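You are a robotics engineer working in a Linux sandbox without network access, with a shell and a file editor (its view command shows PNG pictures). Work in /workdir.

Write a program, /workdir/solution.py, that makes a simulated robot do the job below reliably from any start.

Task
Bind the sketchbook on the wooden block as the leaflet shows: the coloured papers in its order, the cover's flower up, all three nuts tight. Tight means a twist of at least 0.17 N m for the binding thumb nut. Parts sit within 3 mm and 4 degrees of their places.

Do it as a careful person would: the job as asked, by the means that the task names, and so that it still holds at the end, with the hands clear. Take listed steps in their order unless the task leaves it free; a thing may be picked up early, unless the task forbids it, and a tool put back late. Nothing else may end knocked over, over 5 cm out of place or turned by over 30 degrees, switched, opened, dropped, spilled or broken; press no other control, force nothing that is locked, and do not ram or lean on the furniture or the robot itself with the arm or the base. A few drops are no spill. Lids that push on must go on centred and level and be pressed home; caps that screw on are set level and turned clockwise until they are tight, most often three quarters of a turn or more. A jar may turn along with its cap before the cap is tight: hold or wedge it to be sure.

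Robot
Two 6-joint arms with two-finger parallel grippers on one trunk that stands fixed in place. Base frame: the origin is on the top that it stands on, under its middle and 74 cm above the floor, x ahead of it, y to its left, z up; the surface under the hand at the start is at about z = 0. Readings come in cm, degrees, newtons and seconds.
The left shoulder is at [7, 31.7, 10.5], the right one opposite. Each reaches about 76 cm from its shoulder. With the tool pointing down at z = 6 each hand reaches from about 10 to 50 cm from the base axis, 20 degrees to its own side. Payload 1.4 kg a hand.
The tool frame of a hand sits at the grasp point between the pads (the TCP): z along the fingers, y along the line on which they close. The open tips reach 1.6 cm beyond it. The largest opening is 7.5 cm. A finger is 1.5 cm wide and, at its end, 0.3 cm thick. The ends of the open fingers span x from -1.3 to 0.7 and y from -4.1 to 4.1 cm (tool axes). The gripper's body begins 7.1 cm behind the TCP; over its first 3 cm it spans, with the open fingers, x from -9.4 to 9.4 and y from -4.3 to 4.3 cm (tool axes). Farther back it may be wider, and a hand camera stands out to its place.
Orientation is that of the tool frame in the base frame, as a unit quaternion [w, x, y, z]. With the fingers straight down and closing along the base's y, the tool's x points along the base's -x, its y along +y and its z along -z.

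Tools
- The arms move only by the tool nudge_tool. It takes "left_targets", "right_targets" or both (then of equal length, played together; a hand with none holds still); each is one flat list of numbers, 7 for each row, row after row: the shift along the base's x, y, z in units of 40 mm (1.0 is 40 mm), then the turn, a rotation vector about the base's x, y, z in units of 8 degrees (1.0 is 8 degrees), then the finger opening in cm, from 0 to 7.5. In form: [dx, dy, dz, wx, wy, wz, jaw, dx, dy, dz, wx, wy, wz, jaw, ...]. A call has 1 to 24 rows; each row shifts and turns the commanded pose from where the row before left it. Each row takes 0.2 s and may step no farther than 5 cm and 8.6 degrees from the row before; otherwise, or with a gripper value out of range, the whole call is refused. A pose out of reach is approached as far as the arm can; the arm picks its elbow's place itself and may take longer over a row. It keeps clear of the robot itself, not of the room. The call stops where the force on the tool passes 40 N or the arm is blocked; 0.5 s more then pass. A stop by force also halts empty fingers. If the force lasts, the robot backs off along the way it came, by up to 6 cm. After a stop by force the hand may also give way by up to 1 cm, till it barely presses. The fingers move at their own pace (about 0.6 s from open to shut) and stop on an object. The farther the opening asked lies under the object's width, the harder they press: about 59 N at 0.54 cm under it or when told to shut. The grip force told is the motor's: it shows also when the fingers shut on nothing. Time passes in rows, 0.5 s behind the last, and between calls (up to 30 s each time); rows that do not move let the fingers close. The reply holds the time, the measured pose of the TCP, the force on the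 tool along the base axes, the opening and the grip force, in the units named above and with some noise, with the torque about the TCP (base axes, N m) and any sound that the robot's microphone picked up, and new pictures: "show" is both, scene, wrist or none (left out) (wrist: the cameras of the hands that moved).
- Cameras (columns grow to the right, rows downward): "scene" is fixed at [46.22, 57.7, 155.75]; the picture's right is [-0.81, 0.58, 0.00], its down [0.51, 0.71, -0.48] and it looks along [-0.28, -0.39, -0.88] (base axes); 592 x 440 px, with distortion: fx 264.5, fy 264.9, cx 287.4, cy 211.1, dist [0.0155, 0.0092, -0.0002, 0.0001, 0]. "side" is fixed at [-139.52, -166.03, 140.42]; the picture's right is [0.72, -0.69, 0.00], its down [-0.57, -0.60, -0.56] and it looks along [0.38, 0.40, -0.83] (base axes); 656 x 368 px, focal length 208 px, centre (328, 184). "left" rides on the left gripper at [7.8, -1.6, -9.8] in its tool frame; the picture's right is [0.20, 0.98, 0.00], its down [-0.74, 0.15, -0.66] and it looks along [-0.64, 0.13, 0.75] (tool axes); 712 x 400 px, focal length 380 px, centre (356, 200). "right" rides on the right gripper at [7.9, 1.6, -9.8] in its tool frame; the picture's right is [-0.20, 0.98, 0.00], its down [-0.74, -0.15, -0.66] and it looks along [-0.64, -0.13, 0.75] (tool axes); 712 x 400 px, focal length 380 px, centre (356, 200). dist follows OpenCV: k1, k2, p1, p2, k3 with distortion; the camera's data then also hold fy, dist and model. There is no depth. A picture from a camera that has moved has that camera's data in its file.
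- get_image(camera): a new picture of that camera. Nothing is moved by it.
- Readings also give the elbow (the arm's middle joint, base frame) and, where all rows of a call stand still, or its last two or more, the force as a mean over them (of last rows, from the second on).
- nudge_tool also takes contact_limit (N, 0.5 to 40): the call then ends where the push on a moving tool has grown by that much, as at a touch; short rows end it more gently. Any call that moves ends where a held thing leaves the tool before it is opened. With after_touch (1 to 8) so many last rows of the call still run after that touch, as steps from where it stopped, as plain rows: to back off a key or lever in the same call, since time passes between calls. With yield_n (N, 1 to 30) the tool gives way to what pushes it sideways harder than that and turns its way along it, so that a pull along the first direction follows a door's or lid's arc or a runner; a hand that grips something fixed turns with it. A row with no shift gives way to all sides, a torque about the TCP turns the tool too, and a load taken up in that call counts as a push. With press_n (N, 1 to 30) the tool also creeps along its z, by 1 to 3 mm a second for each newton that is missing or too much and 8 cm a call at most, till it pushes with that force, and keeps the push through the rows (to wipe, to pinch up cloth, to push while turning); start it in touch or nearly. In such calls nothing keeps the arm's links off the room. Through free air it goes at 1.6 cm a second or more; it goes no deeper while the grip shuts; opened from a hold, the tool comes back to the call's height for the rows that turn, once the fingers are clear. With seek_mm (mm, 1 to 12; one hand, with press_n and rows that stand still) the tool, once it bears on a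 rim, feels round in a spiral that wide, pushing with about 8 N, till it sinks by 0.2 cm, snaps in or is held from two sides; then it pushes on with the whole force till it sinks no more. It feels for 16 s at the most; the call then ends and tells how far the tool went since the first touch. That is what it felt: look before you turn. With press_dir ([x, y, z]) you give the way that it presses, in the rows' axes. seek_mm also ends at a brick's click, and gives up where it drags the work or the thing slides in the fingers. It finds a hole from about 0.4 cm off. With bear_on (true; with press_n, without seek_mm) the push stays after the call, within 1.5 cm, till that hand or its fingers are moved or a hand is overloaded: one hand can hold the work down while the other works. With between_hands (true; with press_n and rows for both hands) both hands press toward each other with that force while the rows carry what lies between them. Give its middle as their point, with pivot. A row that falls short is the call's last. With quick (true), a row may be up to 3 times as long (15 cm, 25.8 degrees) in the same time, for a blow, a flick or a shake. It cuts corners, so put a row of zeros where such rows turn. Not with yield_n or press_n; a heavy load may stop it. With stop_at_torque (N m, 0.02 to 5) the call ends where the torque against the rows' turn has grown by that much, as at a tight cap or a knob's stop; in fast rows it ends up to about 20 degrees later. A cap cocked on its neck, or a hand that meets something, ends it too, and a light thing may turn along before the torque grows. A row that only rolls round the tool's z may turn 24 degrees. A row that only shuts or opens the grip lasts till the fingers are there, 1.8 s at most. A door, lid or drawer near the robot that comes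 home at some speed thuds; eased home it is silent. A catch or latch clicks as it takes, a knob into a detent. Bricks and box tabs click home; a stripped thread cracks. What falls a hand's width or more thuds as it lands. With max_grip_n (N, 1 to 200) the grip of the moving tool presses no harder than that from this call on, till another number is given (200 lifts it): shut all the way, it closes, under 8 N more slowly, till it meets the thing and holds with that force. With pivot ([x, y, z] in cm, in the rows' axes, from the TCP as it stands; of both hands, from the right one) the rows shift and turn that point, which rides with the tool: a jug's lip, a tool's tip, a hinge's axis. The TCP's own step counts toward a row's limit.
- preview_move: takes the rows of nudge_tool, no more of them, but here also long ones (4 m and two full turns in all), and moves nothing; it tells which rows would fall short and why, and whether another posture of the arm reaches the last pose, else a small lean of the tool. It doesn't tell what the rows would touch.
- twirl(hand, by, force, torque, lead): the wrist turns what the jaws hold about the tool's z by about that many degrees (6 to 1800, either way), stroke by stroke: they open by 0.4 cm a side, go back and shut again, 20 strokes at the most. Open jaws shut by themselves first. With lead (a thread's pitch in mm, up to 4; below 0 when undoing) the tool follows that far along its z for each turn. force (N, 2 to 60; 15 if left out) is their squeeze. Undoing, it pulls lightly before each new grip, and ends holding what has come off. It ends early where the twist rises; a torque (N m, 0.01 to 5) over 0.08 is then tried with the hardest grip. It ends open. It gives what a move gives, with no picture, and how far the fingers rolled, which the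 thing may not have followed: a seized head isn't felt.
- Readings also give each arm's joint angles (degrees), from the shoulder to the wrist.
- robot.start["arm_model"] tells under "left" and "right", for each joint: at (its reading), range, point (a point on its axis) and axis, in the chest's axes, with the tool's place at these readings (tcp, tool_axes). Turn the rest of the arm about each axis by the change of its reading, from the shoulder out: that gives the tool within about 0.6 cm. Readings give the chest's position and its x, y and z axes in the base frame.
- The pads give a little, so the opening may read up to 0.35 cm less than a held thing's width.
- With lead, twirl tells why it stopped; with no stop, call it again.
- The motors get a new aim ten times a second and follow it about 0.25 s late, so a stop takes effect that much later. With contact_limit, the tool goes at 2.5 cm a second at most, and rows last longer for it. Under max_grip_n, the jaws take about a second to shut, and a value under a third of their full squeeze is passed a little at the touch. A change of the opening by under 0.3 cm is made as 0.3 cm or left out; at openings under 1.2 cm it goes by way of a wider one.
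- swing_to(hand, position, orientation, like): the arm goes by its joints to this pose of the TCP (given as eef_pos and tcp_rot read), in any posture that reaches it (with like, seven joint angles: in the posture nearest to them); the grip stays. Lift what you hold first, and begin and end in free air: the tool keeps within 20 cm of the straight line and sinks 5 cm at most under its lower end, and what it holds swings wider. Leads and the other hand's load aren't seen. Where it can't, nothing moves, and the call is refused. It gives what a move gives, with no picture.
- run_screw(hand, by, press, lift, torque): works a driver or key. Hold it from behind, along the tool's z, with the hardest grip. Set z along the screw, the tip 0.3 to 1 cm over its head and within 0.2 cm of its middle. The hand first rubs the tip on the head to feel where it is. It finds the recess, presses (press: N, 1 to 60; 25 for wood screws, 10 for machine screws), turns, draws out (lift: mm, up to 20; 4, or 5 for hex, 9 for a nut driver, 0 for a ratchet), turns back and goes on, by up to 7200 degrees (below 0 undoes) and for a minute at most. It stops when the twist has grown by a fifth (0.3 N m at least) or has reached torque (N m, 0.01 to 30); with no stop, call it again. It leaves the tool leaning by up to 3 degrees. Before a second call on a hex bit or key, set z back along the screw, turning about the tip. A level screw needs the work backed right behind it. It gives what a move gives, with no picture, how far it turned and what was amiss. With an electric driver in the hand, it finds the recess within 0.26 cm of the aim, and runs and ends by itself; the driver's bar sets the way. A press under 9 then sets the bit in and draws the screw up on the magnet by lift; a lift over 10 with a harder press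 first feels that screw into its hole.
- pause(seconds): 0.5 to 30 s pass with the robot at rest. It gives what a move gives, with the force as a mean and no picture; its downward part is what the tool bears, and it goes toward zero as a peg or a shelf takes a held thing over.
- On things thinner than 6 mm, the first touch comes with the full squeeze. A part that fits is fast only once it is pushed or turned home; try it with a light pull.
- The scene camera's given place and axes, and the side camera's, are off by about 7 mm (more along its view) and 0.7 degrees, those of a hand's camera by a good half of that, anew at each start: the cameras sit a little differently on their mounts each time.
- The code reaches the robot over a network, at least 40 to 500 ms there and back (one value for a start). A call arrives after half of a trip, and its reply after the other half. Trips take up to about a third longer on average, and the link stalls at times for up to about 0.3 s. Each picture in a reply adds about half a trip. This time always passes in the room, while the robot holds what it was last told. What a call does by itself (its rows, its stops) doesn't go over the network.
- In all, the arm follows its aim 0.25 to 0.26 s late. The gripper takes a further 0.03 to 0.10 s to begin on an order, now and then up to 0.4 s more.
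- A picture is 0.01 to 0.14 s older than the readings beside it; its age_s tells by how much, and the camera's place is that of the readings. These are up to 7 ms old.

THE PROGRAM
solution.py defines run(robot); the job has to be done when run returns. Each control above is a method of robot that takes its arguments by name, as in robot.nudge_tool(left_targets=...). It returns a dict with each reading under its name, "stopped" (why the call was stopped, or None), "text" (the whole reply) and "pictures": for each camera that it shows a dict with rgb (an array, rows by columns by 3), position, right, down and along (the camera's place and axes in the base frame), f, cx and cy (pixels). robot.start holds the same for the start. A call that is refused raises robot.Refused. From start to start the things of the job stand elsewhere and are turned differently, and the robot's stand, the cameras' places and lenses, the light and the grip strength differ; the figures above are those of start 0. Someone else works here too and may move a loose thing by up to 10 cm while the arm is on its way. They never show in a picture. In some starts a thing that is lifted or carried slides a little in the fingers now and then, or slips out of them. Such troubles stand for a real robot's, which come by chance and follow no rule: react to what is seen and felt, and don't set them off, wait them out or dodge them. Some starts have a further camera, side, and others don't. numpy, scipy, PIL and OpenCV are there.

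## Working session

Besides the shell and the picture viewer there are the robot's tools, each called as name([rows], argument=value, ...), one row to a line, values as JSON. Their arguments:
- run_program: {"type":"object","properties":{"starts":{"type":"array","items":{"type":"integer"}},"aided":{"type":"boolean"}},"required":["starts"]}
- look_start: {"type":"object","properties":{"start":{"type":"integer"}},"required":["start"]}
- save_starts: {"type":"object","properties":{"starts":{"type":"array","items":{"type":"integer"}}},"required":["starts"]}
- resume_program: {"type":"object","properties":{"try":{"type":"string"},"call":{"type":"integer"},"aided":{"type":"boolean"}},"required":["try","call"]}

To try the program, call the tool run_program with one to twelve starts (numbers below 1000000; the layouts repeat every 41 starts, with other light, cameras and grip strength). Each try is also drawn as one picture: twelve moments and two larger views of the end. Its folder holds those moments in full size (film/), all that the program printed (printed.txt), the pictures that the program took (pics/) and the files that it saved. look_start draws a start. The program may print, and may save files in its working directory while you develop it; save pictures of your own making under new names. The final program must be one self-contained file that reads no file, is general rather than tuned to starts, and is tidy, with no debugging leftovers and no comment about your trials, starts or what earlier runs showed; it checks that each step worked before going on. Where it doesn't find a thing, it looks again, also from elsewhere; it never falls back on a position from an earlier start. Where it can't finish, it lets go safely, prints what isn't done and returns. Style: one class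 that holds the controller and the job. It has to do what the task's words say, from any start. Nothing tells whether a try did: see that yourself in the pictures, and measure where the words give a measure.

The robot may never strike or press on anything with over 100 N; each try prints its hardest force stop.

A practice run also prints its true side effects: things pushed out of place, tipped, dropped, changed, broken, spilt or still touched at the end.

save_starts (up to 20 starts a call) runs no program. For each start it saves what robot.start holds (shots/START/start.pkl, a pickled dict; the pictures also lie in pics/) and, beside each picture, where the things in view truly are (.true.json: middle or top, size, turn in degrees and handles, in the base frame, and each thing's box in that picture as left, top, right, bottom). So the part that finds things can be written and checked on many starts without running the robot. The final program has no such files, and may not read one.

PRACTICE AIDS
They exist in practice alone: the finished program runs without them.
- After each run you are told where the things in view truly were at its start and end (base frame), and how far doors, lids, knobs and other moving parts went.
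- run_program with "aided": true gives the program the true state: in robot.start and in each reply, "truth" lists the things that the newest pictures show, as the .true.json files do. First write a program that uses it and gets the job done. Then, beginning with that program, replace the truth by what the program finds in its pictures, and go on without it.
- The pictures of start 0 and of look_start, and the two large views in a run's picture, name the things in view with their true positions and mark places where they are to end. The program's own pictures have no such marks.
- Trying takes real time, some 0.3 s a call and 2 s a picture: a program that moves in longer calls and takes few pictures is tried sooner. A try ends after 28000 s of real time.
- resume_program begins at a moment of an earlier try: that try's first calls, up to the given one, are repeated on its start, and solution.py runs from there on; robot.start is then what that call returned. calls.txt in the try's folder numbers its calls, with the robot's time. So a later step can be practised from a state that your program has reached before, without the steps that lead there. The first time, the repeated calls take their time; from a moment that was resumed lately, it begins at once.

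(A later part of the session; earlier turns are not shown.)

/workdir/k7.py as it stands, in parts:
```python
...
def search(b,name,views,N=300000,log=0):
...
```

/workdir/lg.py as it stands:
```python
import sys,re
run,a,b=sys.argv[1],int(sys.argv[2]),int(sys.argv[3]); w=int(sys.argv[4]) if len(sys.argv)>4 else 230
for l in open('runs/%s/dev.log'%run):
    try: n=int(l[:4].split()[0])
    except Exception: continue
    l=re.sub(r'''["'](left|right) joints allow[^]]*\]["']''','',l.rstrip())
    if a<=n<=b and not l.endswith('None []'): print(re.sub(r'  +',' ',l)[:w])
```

```bash
cd /workdir && python3 lg.py 030_start118 548 560 200; echo; python3 lg.py 030_start119 760 830 200 | grep -v 'locate' | cut -c1-190
```

```text
548 jaws left 4.0 F[ 1. -0. -0.] T[ 0.02 0.01 -0.03] w3.96 g 0.1
548 route left 0 vias to [ 41. 3. 127. 77. -5. -12.] 0.0s
550 locate left 0.88 70 [0.09 -0.02 0.08 | -0.09 0.13 0.05]
550 sight nut 1 0.75 51 at [-27.39 -1.78 0.40 | -0.08 -0.02 50.00] d [-0.04 -0.03 -0.15 | -0.06 -0.05 -0.00] truth [-27.3 -1.7 0.6] y80 t0
551 line left [-26.09 -0.22 3.61] err [-0.11 0.03 0.00 | 0.06 -0.03 -0.14] F[-0. -1. 1.] T[-0.02 0.03 0.02] w3.96 room 19
552 locate left 0.97 61 [0.14 -0.01 0.04 | -0.33 0.72 -0.08]
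552 sight nut 1 0.97 61 at [-27.42 -1.77 0.28 | 0.02 0.09 50.00] d [-0.02 0.01 -0.13 | 0.04 0.13 -0.00] truth [-27.3 -1.7 0.6] y80 t0
556 line left [-26.82 -1.06 1.58] err [-0.16 0.00 0.17 | -0.25 0.40 -0.36] F[12. 10. 28.] T[ 0.46 0.21 -0.56] w3.96 room 24
557 jaws left 0 F[ 2. 4. 12.] T[ 0.03 -0.02 0.02] w2.15 g 22.8
558 step left [0.00 0.00 4.00 | 0.00 0.00 0.00] went [1.04 0.82 2.65 | 2.56 -3.09 0.31] F[-1. 0. -1.] T[ 0.04 -0.05 -0.03] w2.15
558 route left 2 vias to [ 11. -11. 140. 49. 32. 87.] 0.7s

760 route left 0 vias to [ 23. 11. 81. 59. 25. 107.] 0.1s
763 detect 2 1s [('nut 3', '[9.89 27.92 0.94 | -0.15 29.14 0.04]')] truth [ 9.9 27.9 0.8] y-69 t24 [ 2.8 5.1 10.5] y126 t0
764 jaws left 4.0 F[ 0. 0. -0.] T[-0.01 0.01 0.03] w4.00 g 0.0
764 route left 0 vias to [36. 50. 44. 64. -5. 29.] 0.0s
766 sight nut 3 0.70 51 at [9.74 27.89 1.01 | 2.30 28.77 9.84] d [-0.15 -0.03 0.07 | -0.05 -0.32 0.03] truth [ 9.9 27.9 0.8] y-69 t24
767 line left [ 8.17 27.36 4.51] err [-0.14 -0.02 0.01 | 0.12 -0.03 0.09] F[-0. 0. 0.] T[ 0. 0.01 -0.03] w4.00 room 29
768 sight nut 3 0.65 47 at [9.82 27.89 0.97 | 2.38 28.69 9.82] d [0.08 0.01 -0.04 | 0.07 -0.07 -0.04] truth [ 9.9 27.9 0.8] y-69 t24
772 line left [ 9.02 27.65 2.42] err [-0.24 -0.15 0.11 | -0.28 -0.04 0.03] F[-3. -0. 17.] T[-0.4 0.13 -0.14] w4.00 room 32
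773 !! nudge_tool stopped in row 1 (left hand): the force on the tool passed its limit at 40 N (the readings are from after the stop); the commanded pose is now the measured one []
773 TROUBLE the left arm was stopped: stopped in row 1 (left hand): the force on the tool passed its limit at 40 N (the readings are from after the stop); the commanded pose is now the measu
774 jaws left 4.279999999999999 F[3. 2. 4.] T[0.01 0.03 0. ] w4.28 g 0.1
775 step left [0.00 0.00 3.50 | 0.00 0.00 0.00] went [0.09 0.00 3.50 | 0.35 -0.22 0.06] F[-0. -0. -0.] T[-0.01 0. -0.04] w4.28
776 jaws left 4.0 F[ 0. -1. 1.] T[0.06 0.02 0. ] w3.98 g 0.1
776 route left 0 vias to [36. 49. 45. 63. -6. 29.] 0.0s
778 line left [ 7.09 26.93 7.52] err [0.08 0.02 -0.00 | 0.10 0.14 0.02] F[ 0. 1. -0.] T[-0.01 -0.01 0.02] w3.98 room 25
779 sight nut 3 0.74 54 at [9.76 27.88 1.00 | 2.32 28.41 9.84] d [-0.06 -0.01 0.03 | -0.03 -0.29 0.02] truth [ 9.9 27.9 0.8] y-69 t24
782 line left [ 8.17 27.35 4.48] err [0.04 0.11 -0.04 | -0.03 -0.05 0.14] F[2. 1. 1.] T[0. 0.01 0.02] w3.98 room 30
783 sight nut 3 0.65 47 at [9.75 27.87 1.00 | 2.36 28.08 9.82] d [-0.01 -0.01 -0.00 | 0.07 -0.32 -0.03] truth [ 9.9 27.9 0.8] y-69 t24
787 line left [ 8.94 27.63 2.44] err [-0.18 -0.16 0.10 | -0.15 0.21 -0.01] F[-2. -1. 15.] T[-0.35 0.07 -0.09] w3.98 room 33
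788 jaws left 0 F[-5. -3. 6.] T[-0.02 0.05 -0.03] w2.16 g 22.5
789 step left [0.00 0.00 4.00 | 0.00 0.00 0.00] went [0.09 0.12 3.52 | 0.01 -0.24 -0.01] F[1. 0. 1.] T[0.03 0.03 0. ] w2.14
789 route left 2 vias to [ 22. -12. 138. 41. 50. -71.] 0.4s
792 sight nut 3 0.93 37 at [-16.93 14.67 4.32 | -2.74 0.69 99.76] d [-0.01 -0.14 -0.12 | -1.47 -1.60 0.02] truth [-17.2 15.3 4.3] y28 t2
793 line left [-17.06 14. 3.14] err [0.01 -0.11 0.04 | -0.24 -0.13 -0.27] F[-0. -0. 1.] T[-0.06 0.02 -0.02] w2.14 room 33
794 step left [0.00 0.00 -0.55 | 0.00 0.00 0.00] went [0.02 0.12 -0.54 | 0.12 -0.16 0.18] F[0. 0. 0.] T[-0.03 -0.03 0. ] w2.14
795 jaws left 4.0 F[ 1. -0. -0.] T[-0.03 0. -0.01] w4.05 g 0.0
796 step left [0.65 -3.10 2.44 | 0.00 0.00 0.00] went [0.62 -3.06 2.41 | -0.01 0.02 -0.04] F[-1. 0. -1.] T[-0.06 -0.02 -0.02] w4.05
797 sight nut 3 0.75 45 at [-17.18 15.68 1.55 | 1.94 -0.88 99.99] d [-0.18 0.68 0.05 | 1.69 0.81 -0.00] truth [-17.1 15.6 1.5] y28 t0
798 jaws left 4.0 F[-1. 0. -1.] T[-0.03 -0.06 0.02] w4.05 g 0.0
798 route left 1 vias to [ 49. -1. 114. 68. -12. 101.] 0.2s
801 sight nut 3 1.00 72 at [-17.13 15.59 1.46 | 1.15 1.38 -50.00] d [0.05 -0.09 -0.09 | -0.11 -0.07 -0.00] truth [-17.1 15.6 1.5] y28 t0
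802 line left [-17.67 16.2 4.87] err [-0.04 0.11 -0.10 | 0.03 -0.19 -0.34] F[ 0. -0. 1.] T[-0.01 0.04 -0.02] w4.05 room 18
803 sight nut 3 0.99 71 at [-17.12 15.57 1.46 | 0.99 1.12 -50.00] d [0.00 -0.02 0.01 | -0.25 -0.16 -0.00] truth [-17.1 15.6 1.5] y28 t0
805 line left [-17.36 15.84 2.72] err [-0.03 -0.00 -0.01 | -0.13 -0.04 -0.16] F[-0. -0. -1.] T[ 0.04 0. -0.07] w4.05 room 19
806 jaws left 0 F[-0. 0. 0.] T[ 0.01 -0.01 -0.01] w2.25 g 21.7
807 step left [0.00 0.00 4.00 | 0.00 0.00 0.00] went [0.16 -0.01 3.81 | 0.06 0.08 -0.05] F[ 0. 1. -2.] T[ 0.02 0. -0.01] w2.25
807 route left 0 vias to [ 28. -0. 88. 66. -25. -100.] 0.1s
810 sight bar 1.00 23 at [2.69 -0.11 5.88 | 0.00 -0.00 -0.02] d [-0.01 -0.11 0.00 | 0.00 -0.00 -0.02] truth [ 2.7 -0.1 8.1] y-91 t0
810 route left 0 vias to [ -2. 21. 75. 74. 9. -40.] 0.0s
812 line left [ 2.47 -5.52 14.46] err [-0.13 0.01 -0.05 | 0.19 0.56 0.00] F[-2. 0. -2.] T[-0.03 -0.04 0. ] w2.25 room 14
813 sight nut 3 0.97 39 at [2.53 -5.39 13.17 | 1.31 -0.24 40.18] d [-0.02 -0.12 0.11 | 1.07 -0.29 -0.01] truth [ 2.5 -5.4 13.2] y117 t2 [ 2.8 5.1 10.5] y126 t0 [ 2.8 -0.1 10.5] y-2 t0
814 step left [0.15 0.11 -0.99 | -1.29 -0.22 -0.19] went [-0.07 0.17 -1.03 | -0.58 -0.08 -0.06] F[ 2. -1. 1.] T[0.04 0.06 0.04] w2.25
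815 sight nut 3 1.00 41 at [2.45 -5.37 12.21 | 0.96 0.09 39.82] d [-0.02 -0.03 0.02 | 0.15 0.16 0.00] truth [ 2.5 -5.4 12.1] y116 t2 [ 2.8 5.1 10.5] y126 t0 [ 2.8 -0.1 10.5] y-2 t0
816 step left [0.16 0.05 -0.02 | -0.60 -0.29 0.12] went [0.12 0.05 -0.05 | -0.67 -0.23 0.14] F[ 1. -0. -1.] T[ 0.06 -0.03 0.06] w2.25
817 sight nut 3 1.00 41 at [2.52 -5.32 12.22 | 0.26 0.18 39.95] d [-0.01 0.03 0.03 | -0.02 0.11 0.00] truth [ 2.6 -5.3 12.1] y116 t1 [ 2.8 5.1 10.5] y126 t0 [ 2.8 -0.1 10.5] y-2 t0
818 sight nut 3 1.00 41 at [2.51 -5.30 12.21 | 0.24 0.15 39.94] d [0.01 0.00 -0.00 | 0.00 -0.00 -0.00] truth [ 2.6 -5.3 12.1] y116 t1 [ 2.8 5.1 10.5] y126 t0 [ 2.8 -0.1 10.5] y-2 t0
819 step left [0.17 -0.01 -0.63 | -0.18 -0.22 0.06] went [0.12 0.02 -0.65 | -0.14 -0.29 -0.03] F[4. 0. 1.] T[0.05 0.05 0.02] w2.25
820 sight nut 3 1.00 41 at [2.63 -5.29 11.56 | -0.01 -0.11 39.90] d [-0.01 -0.01 -0.02 | 0.02 -0.02 0.00] truth [ 2.7 -5.3 11.4] y116 t1 [ 2.8 5.1 10.5] y126 t0 [ 2.8 -0.1 10.5] y-2 t0
821 line left [ 2.53 -5.36 11.82] err [0.09 0.04 0.55 | -0.00 -0.73 -0.10] F[ 1. -0. 10.] T[0.01 0.04 0.01] w2.24 room 20
822 sight nut 3 0.98 40 at [2.87 -5.23 11.30 | -0.37 -0.63 39.98] d [0.02 -0.01 -0.01 | -0.17 0.13 -0.00] truth [ 2.9 -5.3 11.2] y115 t1 [ 2.8 5.1 10.4] y126 t0 [ 2.8 -0.1 10.5] y-2 t0
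823 step left [-0.18 -0.08 -0.00 | 0.00 0.00 0.02] went [0.01 -0.04 -0.01 | -0.02 -0.25 -0.13] F[ 2. 0. 10.] T[0.05 0.08 0.03] w2.23
825 sight nut 3 0.78 31 at [3.00 -5.16 11.19 | -0.60 -0.73 40.05] d [0.05 0.07 -0.06 | -0.22 0.18 -0.00] truth [ 2.9 -5.3 11.2] y112 t3 [ 2.8 5.1 10.4] y126 t0 [ 2.8 -0.1 10.5] y-2 t0
826 step left [-0.31 -0.16 -0.00 | 0.00 0.00 -0.05] went [-0.02 -0.11 -0.01 | -0.12 -0.29 -0.14] F[2. 0. 9.] T[-0.01 0.08 -0.02] w2.18
828 sight nut 3 0.82 33 at [2.98 -5.16 11.19 | -0.47 -1.19 39.99] d [0.04 0.04 0.01 | -0.20 0.14 -0.00] truth [ 2.9 -5.3 11.2] y110 t2 [ 2.8 5.1 10.4] y126 t0 [ 2.8 -0.1 10.5] y-2 t0
828 TROUBLE the nut 3 did not slip into its place
829 step left [0.00 0.00 3.50 | 0.00 0.00 0.00] went [-0.39 -0.10 3.14 | -0.37 1.10 -0.14] F[-3. 0. -2.] T[ 0.06 -0.02 0.02] w2.18
829 route left 0 vias to [ 28. -0. 88. 66. -25. -100.] 0.0s
```

```bash
cd /workdir && cat > st1.py <<'E'
import glob,re,collections
C=collections.Counter()
for f in sorted(glob.glob('runs/02[3-8]_*/dev.log')+glob.glob('runs/030_*/dev.log')):
    L=[re.sub(r'  +',' ',l.strip()) for l in open(f) if 'locate' not in l]
    i=0
    while i<len(L):
        if re.search(r'step (left|right) \[\S+ \S+ -?0.00 \| -?0.00 -?0.00 \S+\] went',L[i]) and 'sight' in L[i-1] and 'line' in L[i-2]:
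            name=re.search(r'sight (\D+)',L[i-1])[1].strip()
            j=i+1;n=1
            while j<len(L) and 'sight' in L[j]: j+=1
            if j<len(L) and re.search(r'step (left|right) \[\S+ \S+ -?0.00 \| -?0.00 -?0.00 \S+\] went',L[j]):
                n=2;j+=1
                while j<len(L) and 'sight' in L[j]: j+=1
            out='FAIL' if j<len(L) and 'TROUBLE' in L[j] else 'ok%d'%n
            before=[l for l in L[max(0,i-5):i-2] if 'sight' in l][-1:]
            at=lambda l: re.search(r'at \[([^|]*)',l)[1]
            print(f.split('/')[1],L[i].split()[0],name,out,'|',at(before[0]) if before else '', '->',at(L[i-1]), re.search(r'F\[[^]]*\]',L[i-2])[0])
            C[name.split()[-1],out]+=1
            i=j
        i+=1
print(C, len(glob.glob('runs/02[3-8]_*/dev.log')+glob.glob('runs/030_*/dev.log')))
E
python3 st1.py
```

```text
025_start108 511 front cover ok1 | -2.14 -0.11 11.44  -> -2.14 -0.12 11.36  F[1. 1. 1.]
025_start110 387 green paper FAIL | -1.98 0.47 11.56  -> -2.08 0.70 10.93  F[-1. 0. 0.]
025_start113 179 white paper ok1 | -2.18 -0.05 11.20  -> -2.17 -0.05 10.73  F[-1. 0. -1.]
025_start114 71 bar FAIL | 2.72 -0.04 6.35  -> 2.82 -0.01 6.33  F[ 0. -0. 8.]
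025_start114 473 front cover ok1 | -2.00 -0.16 11.52  -> -1.98 -0.15 11.31  F[ 0. -1. 2.]
025_start115 148 back cover ok1 | -2.02 0.00 11.15  -> -1.99 0.07 10.91  F[ 0. -1. 2.]
025_start117 159 white paper ok1 | -2.13 -0.01 11.27  -> -2.12 -0.00 10.78  F[-1. -0. 0.]
028_start106 365 blue paper ok1 | -2.10 -0.04 11.31  -> -2.03 0.03 10.87  F[-1. -3. 1.]
028_start110 169 white paper ok1 | -2.09 -0.09 11.20  -> -2.01 -0.01 10.82  F[-0. 0. 0.]
028_start112 484 front cover ok2 | -2.05 -0.03 11.70  -> -2.12 -0.23 11.30  F[-2. -5. 1.]
028_start112 556 nut ok2 | 2.82 -0.13 11.64  -> 2.92 -0.05 11.28  F[-0. -1. 7.]
028_start117 307 blue paper ok1 | -1.99 -0.17 11.20  -> -2.01 -0.17 10.90  F[-1. 0. 0.]
028_start117 498 strip FAIL | 2.83 -0.10 11.19  -> 2.80 -0.16 11.12  F[-1. 1. 23.]
028_start122 119 back cover ok1 | -2.14 -0.09 11.26  -> -2.02 -0.10 10.72  F[-0. -2. -1.]
028_start122 284 pink paper ok1 | -2.18 -0.03 11.22  -> -2.11 -0.12 10.75  F[-0. -0. 0.]
028_start95 643 nut ok1 | 2.73 5.08 11.63  -> 2.66 5.08 11.17  F[2. 1. 9.]
030_start111 250 pink paper ok1 | -2.02 -0.07 11.29  -> -2.02 -0.04 10.74  F[-1. -1. 1.]
030_start115 343 blue paper ok1 | -2.09 -0.16 11.28  -> -2.32 -0.08 11.14  F[-1. -3. 0.]
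030_start119 296 pink paper ok1 | -2.13 -0.05 11.24  -> -2.06 -0.16 10.94  F[1. 0. 1.]
030_start119 823 nut FAIL | 2.63 -5.29 11.56  -> 2.87 -5.23 11.30  F[ 1. -0. 10.]
030_start120 434 green paper ok1 | -2.00 -0.08 11.75  -> -2.09 -0.16 11.02  F[0. 1. 0.]
030_start123 67 bar FAIL | 2.66 0.00 6.60  -> 2.81 0.08 6.31  F[-2. -0. 12.]
030_start123 85 bar FAIL | 2.67 0.05 6.58  -> 2.87 0.04 6.32  F[-4. 1. 13.]
030_start123 103 bar FAIL | 2.74 -0.00 6.61  -> 2.83 -0.05 6.32  F[-3. 0. 14.]
030_start123 131 bar FAIL | 2.77 -0.05 6.54  -> 2.92 -0.04 6.31  F[-1. 1. 12.]
030_start124 101 back cover ok1 | -2.01 0.01 11.22  -> -1.96 0.09 10.89  F[-1. -1. 2.]
030_start125 419 brown paper FAIL | -2.00 -0.05 11.47  -> -1.94 -0.07 11.23  F[0. 0. 0.]
030_start127 315 blue paper ok1 | -2.04 -0.07 11.25  -> -2.06 -0.15 10.89  F[-0. 0. 1.]
Counter({('paper', 'ok1'): 11, ('cover', 'ok1'): 5, ('bar', 'FAIL'): 5, ('paper', 'FAIL'): 2, ('cover', 'ok2'): 1, ('nut', 'ok2'): 1, ('strip', 'FAIL'): 1, ('nut', 'ok1'): 1, ('nut', 'FAIL'): 1}) 40
```

```bash
cd /workdir && cat src/c_world.py
```

```text
# The hands, in their tool frames.

FINGER_EDGES = np.array([[[0.60, 0.25, 1.50], [0.58, 0.64, -0.60]], [[0.60, 0.69, -1.12], [0.60, 1.78, -3.72]],
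                         [[-0.65, -0.04, 1.39], [-4.65, 0.19, -3.02]], [[0.46, 0.01, 1.57], [0.51, 0.20, 1.61]]])
FINGER_SECTIONS = np.array([[1.6, -0.65, 0.62, 0.25], [-0.8, -2.6, 0.62, 0.68], [-4.8, -6.4, 0.7, 2.3],
                            [-6.5, -9.0, 1.1, 2.5]])  # z, x from, x to, thickness
FINGERTIP = 1.6
WIDEST = 7.5


def finger_edges(opening):
    return [stroke(*((edge + [0, opening / 2, 0]) * [1, side, 1])) for side in (-1, 1) for edge in FINGER_EDGES]


def hand_hulls(opening):
    """Convex pieces that together cover the hand in its own camera."""
    hulls = [np.array([(x, y, z) for x in (-3, 1.1) for y in (-4.6, 4.6) for z in (-6.3, -8)])]
    for side in (-1, 1):
        for pair in zip(FINGER_SECTIONS, FINGER_SECTIONS[1:]):
            hulls.append(np.array([(x, side * (opening / 2 + y), z)
                                   for z, back, front, thick in pair for x in (back, front) for y in (0, thick)]))
    return hulls


def hand_balls(hand, opening):
    """Balls (centre, radius) that stand for the hand in clearance checks."""
    balls = [(*MOUNT[hand][:3, 3] * t + [0, 0, -10.6 + 9.79 * t], radius)
             for t, radius in ((0.3, 1), (0.5, 1), (0.7, 1), (1, 2))]
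    balls += [(x, y, -8.7, 1.7) for x in (-7.8, -5.4, -3, -0.6) for y in (-2.8, 0, 2.8)]
    balls += [(-4.41, 0, -12, 3.2), (-4.41, 0, -16, 4)]
    for z in (1.45, 0.7, 0, -0.8, -1.7, -2.7, -3.8, -5, -6.2):
        back, front, thick = (np.interp(-z, -FINGER_SECTIONS[:, 0], FINGER_SECTIONS[:, k]) for k in (1, 2, 3))
        for x in np.linspace(back + thick / 2, front - thick / 2, int((front - back) / 1.5) + 2):
            balls += [(x, side * (opening + thick) / 2, z, thick / 2) for side in (-1, 1)]
    return np.array(balls)


def shape_balls(shape):
    balls = []
    for kind, pose, size in shape:
        if kind in ("box", "rod"):
            grid = np.meshgrid(*[np.linspace(-half, half, int(half) + 1) if half >= 1 else [0] for half in size])
            balls += [(*point, max(size.min(), 0.3)) for point in carry(pose, np.stack(grid, -1).reshape(-1, 3))]
    return np.array(balls)


# Balls (link, centre, radius) that stand for an arm, its fixed base, and the camera mast in the base frame.
FOOT_BALLS = ([(0, (-0.3, 0, z), 5.25) for z in (-8.5, -6, -3.5, -1, 1.5)]
              + [(1, (0, 0, 0), 4.5), (1, (0, 0, 3.3), 3.9)])
UPPER_BALLS = [(1, (0, 0, z), 3.6) for z in np.linspace(6.6, 26.4, 7)]
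ARM_BALLS = (FOOT_BALLS + UPPER_BALLS + [(2, (-4, 0, 2), 7)] + [(2, (-6, 0, z), 4) for z in (8, 12, 16, 20)]
             + [(3, (0, 0, z), 3.8) for z in (0, 4)] + [(3, (-7.3, 0, 7.4), 4.2)])
ARM_BASE = [box((0, 0, -7.4), (7.2, 19.4, 6.2))]
MAST = [box((0, 0, 50), (5, 5, 100)), box((0, 0, 3), (13, 13, 6))]


# The binding kit. Holes and posts lie along y. A part's origin is its middle; the bar's is on top of its plate.

BOARD_TOP, BLOCK_TOP = 0.9, 5.9
PITCH = 5.2
POSTS = (0, PITCH, -PITCH)
HOLE_RADIUS = 0.35
GROOVE_X = 2.7
BAR_THICK, POST_TOP = 0.4, 4.7
SHEET_WIDTH, SHEET_LENGTH, SHEET_HOLES = 11.8, 14.8, 4.8
STRIP_THICK = 0.5
NUTS = ("nut 1", "nut 2", "nut 3")
NUT_RADIUS, NUT_HEIGHT = 1.2, 1.2
RACK_Y, RACK_X = 25.5, (-7.2, -3.2, 0.8, 4.8)
STRIP_REST = shift(-15.5, -27, 2.15)
SLOTS = {"blue paper": (0, -1), "back cover": (1, -1), "brown paper": (2, -1), "yellow paper": (3, -1),
         "front cover": (0, 1), "green paper": (1, 1), "white paper": (2, 1), "pink paper": (3, 1)}
ORDER = ("back cover", "white paper", "yellow paper", "pink paper", "blue paper", "green paper", "brown paper",
         "front cover")


def thickness(sheet):
    return 0.3 if "cover" in sheet else 0.5


STACK_TOP = BLOCK_TOP + sum(map(thickness, ORDER))


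def slot_pose(place, side):
    """A sheet upright in the rack, holes down."""
    return axes((0, 0, -1), (0, -side, 0), (-side, 0, 0),
                (RACK_X[place], side * RACK_Y, BOARD_TOP + SHEET_WIDTH / 2))


def sheet_shape(thick):
    return [box((0, 0, 0), (SHEET_WIDTH, SHEET_LENGTH, thick))]


def holes(x, thick):
    return [ring((x, y, thick / 2), HOLE_RADIUS) for y in POSTS]


def sheet_points(step):
    x, y = np.meshgrid(np.arange(-5, 5.1, step), np.arange(-6, 6.1, step))
    return np.c_[x.ravel(), y.ravel(), 0 * x.ravel()]


def right_way_round(view, name, pose):
    """A seen sheet's pose, turned so that its holes are on the +x side and the cover's flower is on the +z face."""
    def colours(pose, spots):
        face = np.sign(carry(inverse(pose), view.camera[:3, 3])[2]) * thickness(name) / 2
        return lookup(view.image, project(view, carry(pose, np.array(spots) + [0, 0, face])))

    def holed(pose):
        patches = colours(pose, [sheet_points(1) / 10 + [SHEET_HOLES, y, 0] for y in POSTS])
        plain = np.median(patches, 1, keepdims=True)
        return np.median(np.percentile(norm(patches - plain, axis=2) / (norm(plain, axis=2) + 30), 85, axis=1))

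    pose = max((pose, pose @ turn(z=180)), key=holed)
    if name != "front cover":
        return pose
    label = np.median(colours(pose, [sheet_points(1) / 2])[..., 1])
    margin = np.median(colours(pose, [[(x, y, 0) for x in range(-5, 5) for y in (-6.5, 6.5)]])[..., 1])
    facing = carry(inverse(pose), view.camera[:3, 3])[2] > 0
    return pose if facing == (label > 2 * margin + 5) else pose @ turn(x=180)


def board_shape():
    shape = [box((-6, 0, BOARD_TOP / 2), (30, 80, BOARD_TOP))]
    for side in (-1, 1):
        shape += [box((-4.85, side * 6.8, 1.4), (0.6, 2.8, 1)), box((0, side * 9.5, 1.4), (3.2, 0.9, 1)),
                  box((-15.5, -27 + side * 2.75, 1.4), (5, 1, 1))]
        faces = sorted(RACK_X[place] + a * (thickness(name) / 2 + 0.1)
                       for name, (place, rack) in SLOTS.items() if rack == side for a in (-1, 1))
        ends = np.reshape([faces[0] - 1.25, *faces, faces[-1] + 1.25], (-1, 2))
        shape += [box(((a + b) / 2, side * RACK_Y + y, 2.4), (b - a, 1.5, 3)) for a, b in ends for y in (-2.7, 2.7)]
    return shape


GROOVE_CORNERS = [np.array([GROOVE_X + a * 0.88, b * 7.08, BLOCK_TOP]) for a, b in ((1, 1), (1, -1), (-1, -1), (-1, 1))]
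BLOCK = [box((0, 0, 3.4), (9, 18, 5))] + [stroke(GROOVE_CORNERS[k - 1], GROOVE_CORNERS[k]) for k in range(4)]
TIPS = [ring((0, y, POST_TOP), 0.22) for y in POSTS]
BAR = [box((0, 0, -0.16), (1.58, 13.92, 0.32))] + [rod((0, y, 2.275), 0.3, 4.55) for y in POSTS] + TIPS
STRIP = [box((0, 0, 0), (2.2, SHEET_LENGTH, STRIP_THICK))] + holes(0, STRIP_THICK)
NUT = [rod((0, 0, 0.14), NUT_RADIUS, 0.72), ring((0, 0, NUT_HEIGHT / 2), 0.32)]
NUT_FROM_AFAR = [rod((0, 0, 0.16), 1.15, 0.88), ring((0, 0, NUT_HEIGHT / 2), 0.3)]
SEAT = shift(GROOVE_X, 0, BLOCK_TOP - 0.02)
FINISHED = [box((GROOVE_X - SHEET_HOLES, 0, 8), (SHEET_WIDTH + 2, SHEET_LENGTH + 2, 4.5))] + placed(SEAT, BAR)

# Where loose parts may lie.

def floor_spots(step, apart_from_board=0):
    """A grid of places on the board and on the table round it."""
    x, y = (part.ravel() for part in np.meshgrid(np.arange(-32, 13, step), np.arange(-45, 48, step)))
    outside = np.maximum(np.abs(x + 6) - 15, np.abs(y) - 40)
    return np.c_[x, y, BOARD_TOP * (outside <= 0)][(outside <= 0) | (outside > apart_from_board)]


def fallen_sheets(place, random, count=300000):
    """Poses in which a sheet may lie or lean round the place of its fall; many have only tipped over in the rack."""
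    poses, tipped = any_turns(count, random), count // 6
    poses[:, :2, 3] = random.normal(place[:2], 7, (count, 2))
    poses[:tipped] = (motion(random.normal(np.r_[place, 0, 0, 0], spread((6, 3, 0), 6), (tipped, 6)))
                      @ motion(random.uniform(0, np.pi, (tipped, 1)) * [0, 0, 0, 0, 1, 0]))
    poses[:, 2, 3] = np.abs(poses[:, 2, :2]) @ [SHEET_WIDTH / 2, SHEET_LENGTH / 2] + random.uniform(0, 4.5, count)
    poses[::8, 2, 3] += random.uniform(0, 9, len(poses[::8]))
    return poses


def resting_ways(name):
    """Pairs of the poses in which a part can rest and the places at which it can do so."""
    if name == "bar":
        return [([turn(z=yaw) @ shift(0, 0, BAR_THICK) for yaw in range(0, 180, 6)], floor_spots(0.7)),
                ([turn(z=yaw) @ shift(-2, 0, 0.8) @ turn(y=96) for yaw in range(0, 360, 6)], floor_spots(0.7))]
    if name == "strip":
        return [([np.eye(4)], STRIP_REST[None, :3, 3]),
                ([turn(z=yaw) @ shift(0, 0, STRIP_THICK / 2) for yaw in range(0, 180, 6)], floor_spots(0.7))]
    cover = np.array([(x, y, STACK_TOP) for x in np.arange(-8, 2, 0.25) for y in np.arange(-7.5, 7.5, 0.25)])
    ways = [([shift(0, 0, NUT_HEIGHT / 2)], np.vstack([floor_spots(0.25, 0.8), cover]))]
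    for yaw, out, half in ((0, 15, 40), (90, 40, 15), (180, 15, 40), (270, 40, 15)):
        x, y = (part.ravel() for part in np.meshgrid(out + np.arange(0.5, 1.3, 0.25), np.arange(-half, half, 0.25)))
        ways.append(([turn(z=yaw) @ shift(0, 0, height) @ turn(y=tilt) for height, tilt in ((0.85, 27), (1.1, 53))],
                     carry(shift(-6, 0, 0) @ turn(z=yaw), np.c_[x, y, 0 * x])))
    return ways


# The table, the cloth beside the board, the walls to the left and behind, and the leaflet's stand.
KEEP_OUT = [box((0, 0, -10), (300, 300, 20)), box((6, -62, 4), (44, 40, 8)), box((0, 56.5, 40), (200, 20, 100)),
            box((36, 0, 40), (20, 200, 100))] + placed(shift(10.5, 0, 0) @ turn(y=19), [box((5, 0, 14), (10, 46, 30))])


# Postures and grasps.

SURVEY = {LEFT: ([20, 0, 82, 85, -40, -90], [45, 0, 82, 85, -40, -90], [70, 0, 82, 85, -40, -90],
                 [100, 20, 70, 85, -50, -85], [90, -20, 110, 80, -35, -65], [80, -5, 80, 85, -20, -65],
                 [-5, 0, 82, 85, -40, -90], [-30, 10, 70, 80, -20, -95], [-30, -20, 102, 80, 0, -30],
                 [-20, -20, 102, 85, 40, 90], [15, 10, 72, 85, 40, 90], [30, -20, 102, 75, 0, 30]),
          RIGHT: ([60, 25, 50, 85, 40, 90], [45, 15, 67, 85, 40, 90], [60, 20, 62, 70, 0, 0],
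                  [70, 20, 62, 85, -40, -90], [76, 38, 74, 2, -50, 105])}
PARKED = {LEFT: [60, -15, 92, 75, 0, 0], RIGHT: [5, -25, 120, 15, 0, 90]}
APPROACH = 5.5
SHEET_OPENING = 2.6
WATCH = shift(1, 0, 38) @ turn(z=232) @ turn(x=172) @ turn(y=-15)


def edge_pinch(x, y, angle, flip=0):
    """A grasp of a sheet with the fingers along its faces."""
    return shift(x, y, 0) @ turn(z=angle) @ axes((0, 1, 0), (0, 0, 1), (1, 0, 0)) @ turn(z=flip)


def edge_pinches():
    """(cost, grasp, how deep its TCP lies in the sheet) all round a sheet."""
    pinches, balls = [], hand_balls(LEFT, SHEET_OPENING)
    for side, (out, across) in zip((0, 90, 180, 270), 2 * [(SHEET_WIDTH, SHEET_LENGTH), (SHEET_LENGTH, SHEET_WIDTH)]):
        for along, slant, depth, flip in product(np.linspace(0.4 - across / 2, across / 2 - 0.4, 9), range(-45, 46, 15),
                                                 (1.3, 0.5, -0.2, -0.65), (0, 180)):
            grasp = turn(z=side) @ edge_pinch(-out / 2, along, slant, flip) @ shift(0, 0, depth)
            if (abs(along + (depth + 1) * np.sin(slant * DEG)) < across / 2 - 0.8
                    and (distances(sheet_shape(0.5), carry(grasp, balls[:, :3])) - balls[:, 3]).min() > 0.6):
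                pinches.append((abs(slant) / 90 + (1.3 - depth) / 2, grasp, depth))
    return pinches


def scoop(pose, grasp, depth, pitch, leeway):
    """For a hand that points down more steeply than a sheet lies: the grasp that puts its lower finger under the
    edge, and the sheet's pose once that edge is raised until the sheet lies along the fingers."""
    up = np.sign((pose @ grasp)[2, 1]) * np.sign(pitch)
    entry = grasp @ shift(0, 0, -depth) @ turn(x=up * pitch) @ shift(0, up * leeway, depth)
    far = np.sign(grasp[:3, 2].round(2)) * [SHEET_WIDTH / 2, SHEET_LENGTH / 2, 0]
    return entry, about(far, np.r_[0, 0, 0, up * pitch * DEG * grasp[:3, 0]])


def off_sheet(grasp):
    """The open hand's pose after it has left the sheet over the nearest edge."""
    x, y = grasp[:2, 3]
    return (shift(0, 5 * np.sign(y), 0) if abs(y) > SHEET_LENGTH / 2 - 2.5 else shift(5 * np.sign(x), 0, 0)) @ grasp


SHEET_GRASP = {LEFT: edge_pinch(-4.3, 5.8, -35), RIGHT: edge_pinch(-4.5, -6.3, 22)}
EDGE_PINCHES = edge_pinches()
HANDOVER = shift(5, -22, 27) @ turn(z=12) @ turn(y=10) @ turn(x=-5)
MEETINGS = any_turns(12000, np.random.default_rng(0))
MEETINGS[:, :3, 3] = np.random.default_rng(1).uniform((-10, -42, 24), (8, -18, 42), (len(MEETINGS), 3))


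def pinch(height, lean, yaw=0, along=0):
    """A grasp from above with the fingertips at this height in the part, leaning about their closing line."""
    return shift(0, along, height) @ turn(z=yaw) @ DOWN @ turn(y=-lean) @ shift(0, 0, -FINGERTIP)


NUT_GRASP = pinch(-0.3, 14)
NUT_START, STROKE_START, STROKE_END = 40, 80, -60
NUT_OPENING, FORK_OPENING = 3.4, 0.7
SPARE_PLACES = [(x, y) for x in (-17, -14) for y in range(-9, 25, 3)]

# Per loose part: jaw opening, width and force of the grip, half its width and the depth of its underside, the turns
# that leave it the same, how far it may lean when put down, and (cost, grasp) for fitting it and for only moving it.
LOOSE = {
    "bar": SimpleNamespace(
        opening=2.6, width=0.6, force=200, half=0.8, under=BAR_THICK, turns=(0, 180), leans=(0, -6, 6, -12, 12),
        fitting=[(abs(yaw) / 40 + abs(lean - 5) / 20, pinch(1.8, lean, yaw))
                 for yaw in range(-60, 61, 20) for lean in range(-15, 36, 10)],
        moving=[(abs(lean) / 40 + back, pinch(0.9, lean) @ shift(0, 0, -back))
                for lean in range(-60, 61, 5) for back in (0, 0.15, 0.3)]),
    "strip": SimpleNamespace(
        opening=3.8, width=2.2, force=200, half=1.1, under=STRIP_THICK / 2, turns=(0, 180), leans=(0,), moving=[],
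        fitting=[(abs(lean - 10) / 20 + 9 * (height + 0.15), pinch(height, lean, -90 * side, -1.3 * side))
                 for side in (-1, 1) for lean in (-10, 0, 10, 20) for height in (-0.15, -0.05)]),
    "nut": SimpleNamespace(
        opening=4.0, width=2.4, force=25, half=NUT_RADIUS, under=NUT_HEIGHT / 2, turns=range(-180, 180, 10),
        leans=(0, -10, 10, -20, 20, -30, 30),
        fitting=[(abs(lean - 14) / 8, pinch(-0.3, lean)) for lean in (0, 7, 14, 21)],
        moving=[(abs(lean) / 20 + 3 * back + abs(side) / 5, turn(x=side) @ pinch(-0.3, lean) @ shift(0, 0, -back))
                for lean in range(-60, 61, 10) for back in (0, 0.25, 0.5) for side in range(-20, 21, 10)])}
LOOSE.update({name: LOOSE["nut"] for name in NUTS})
```

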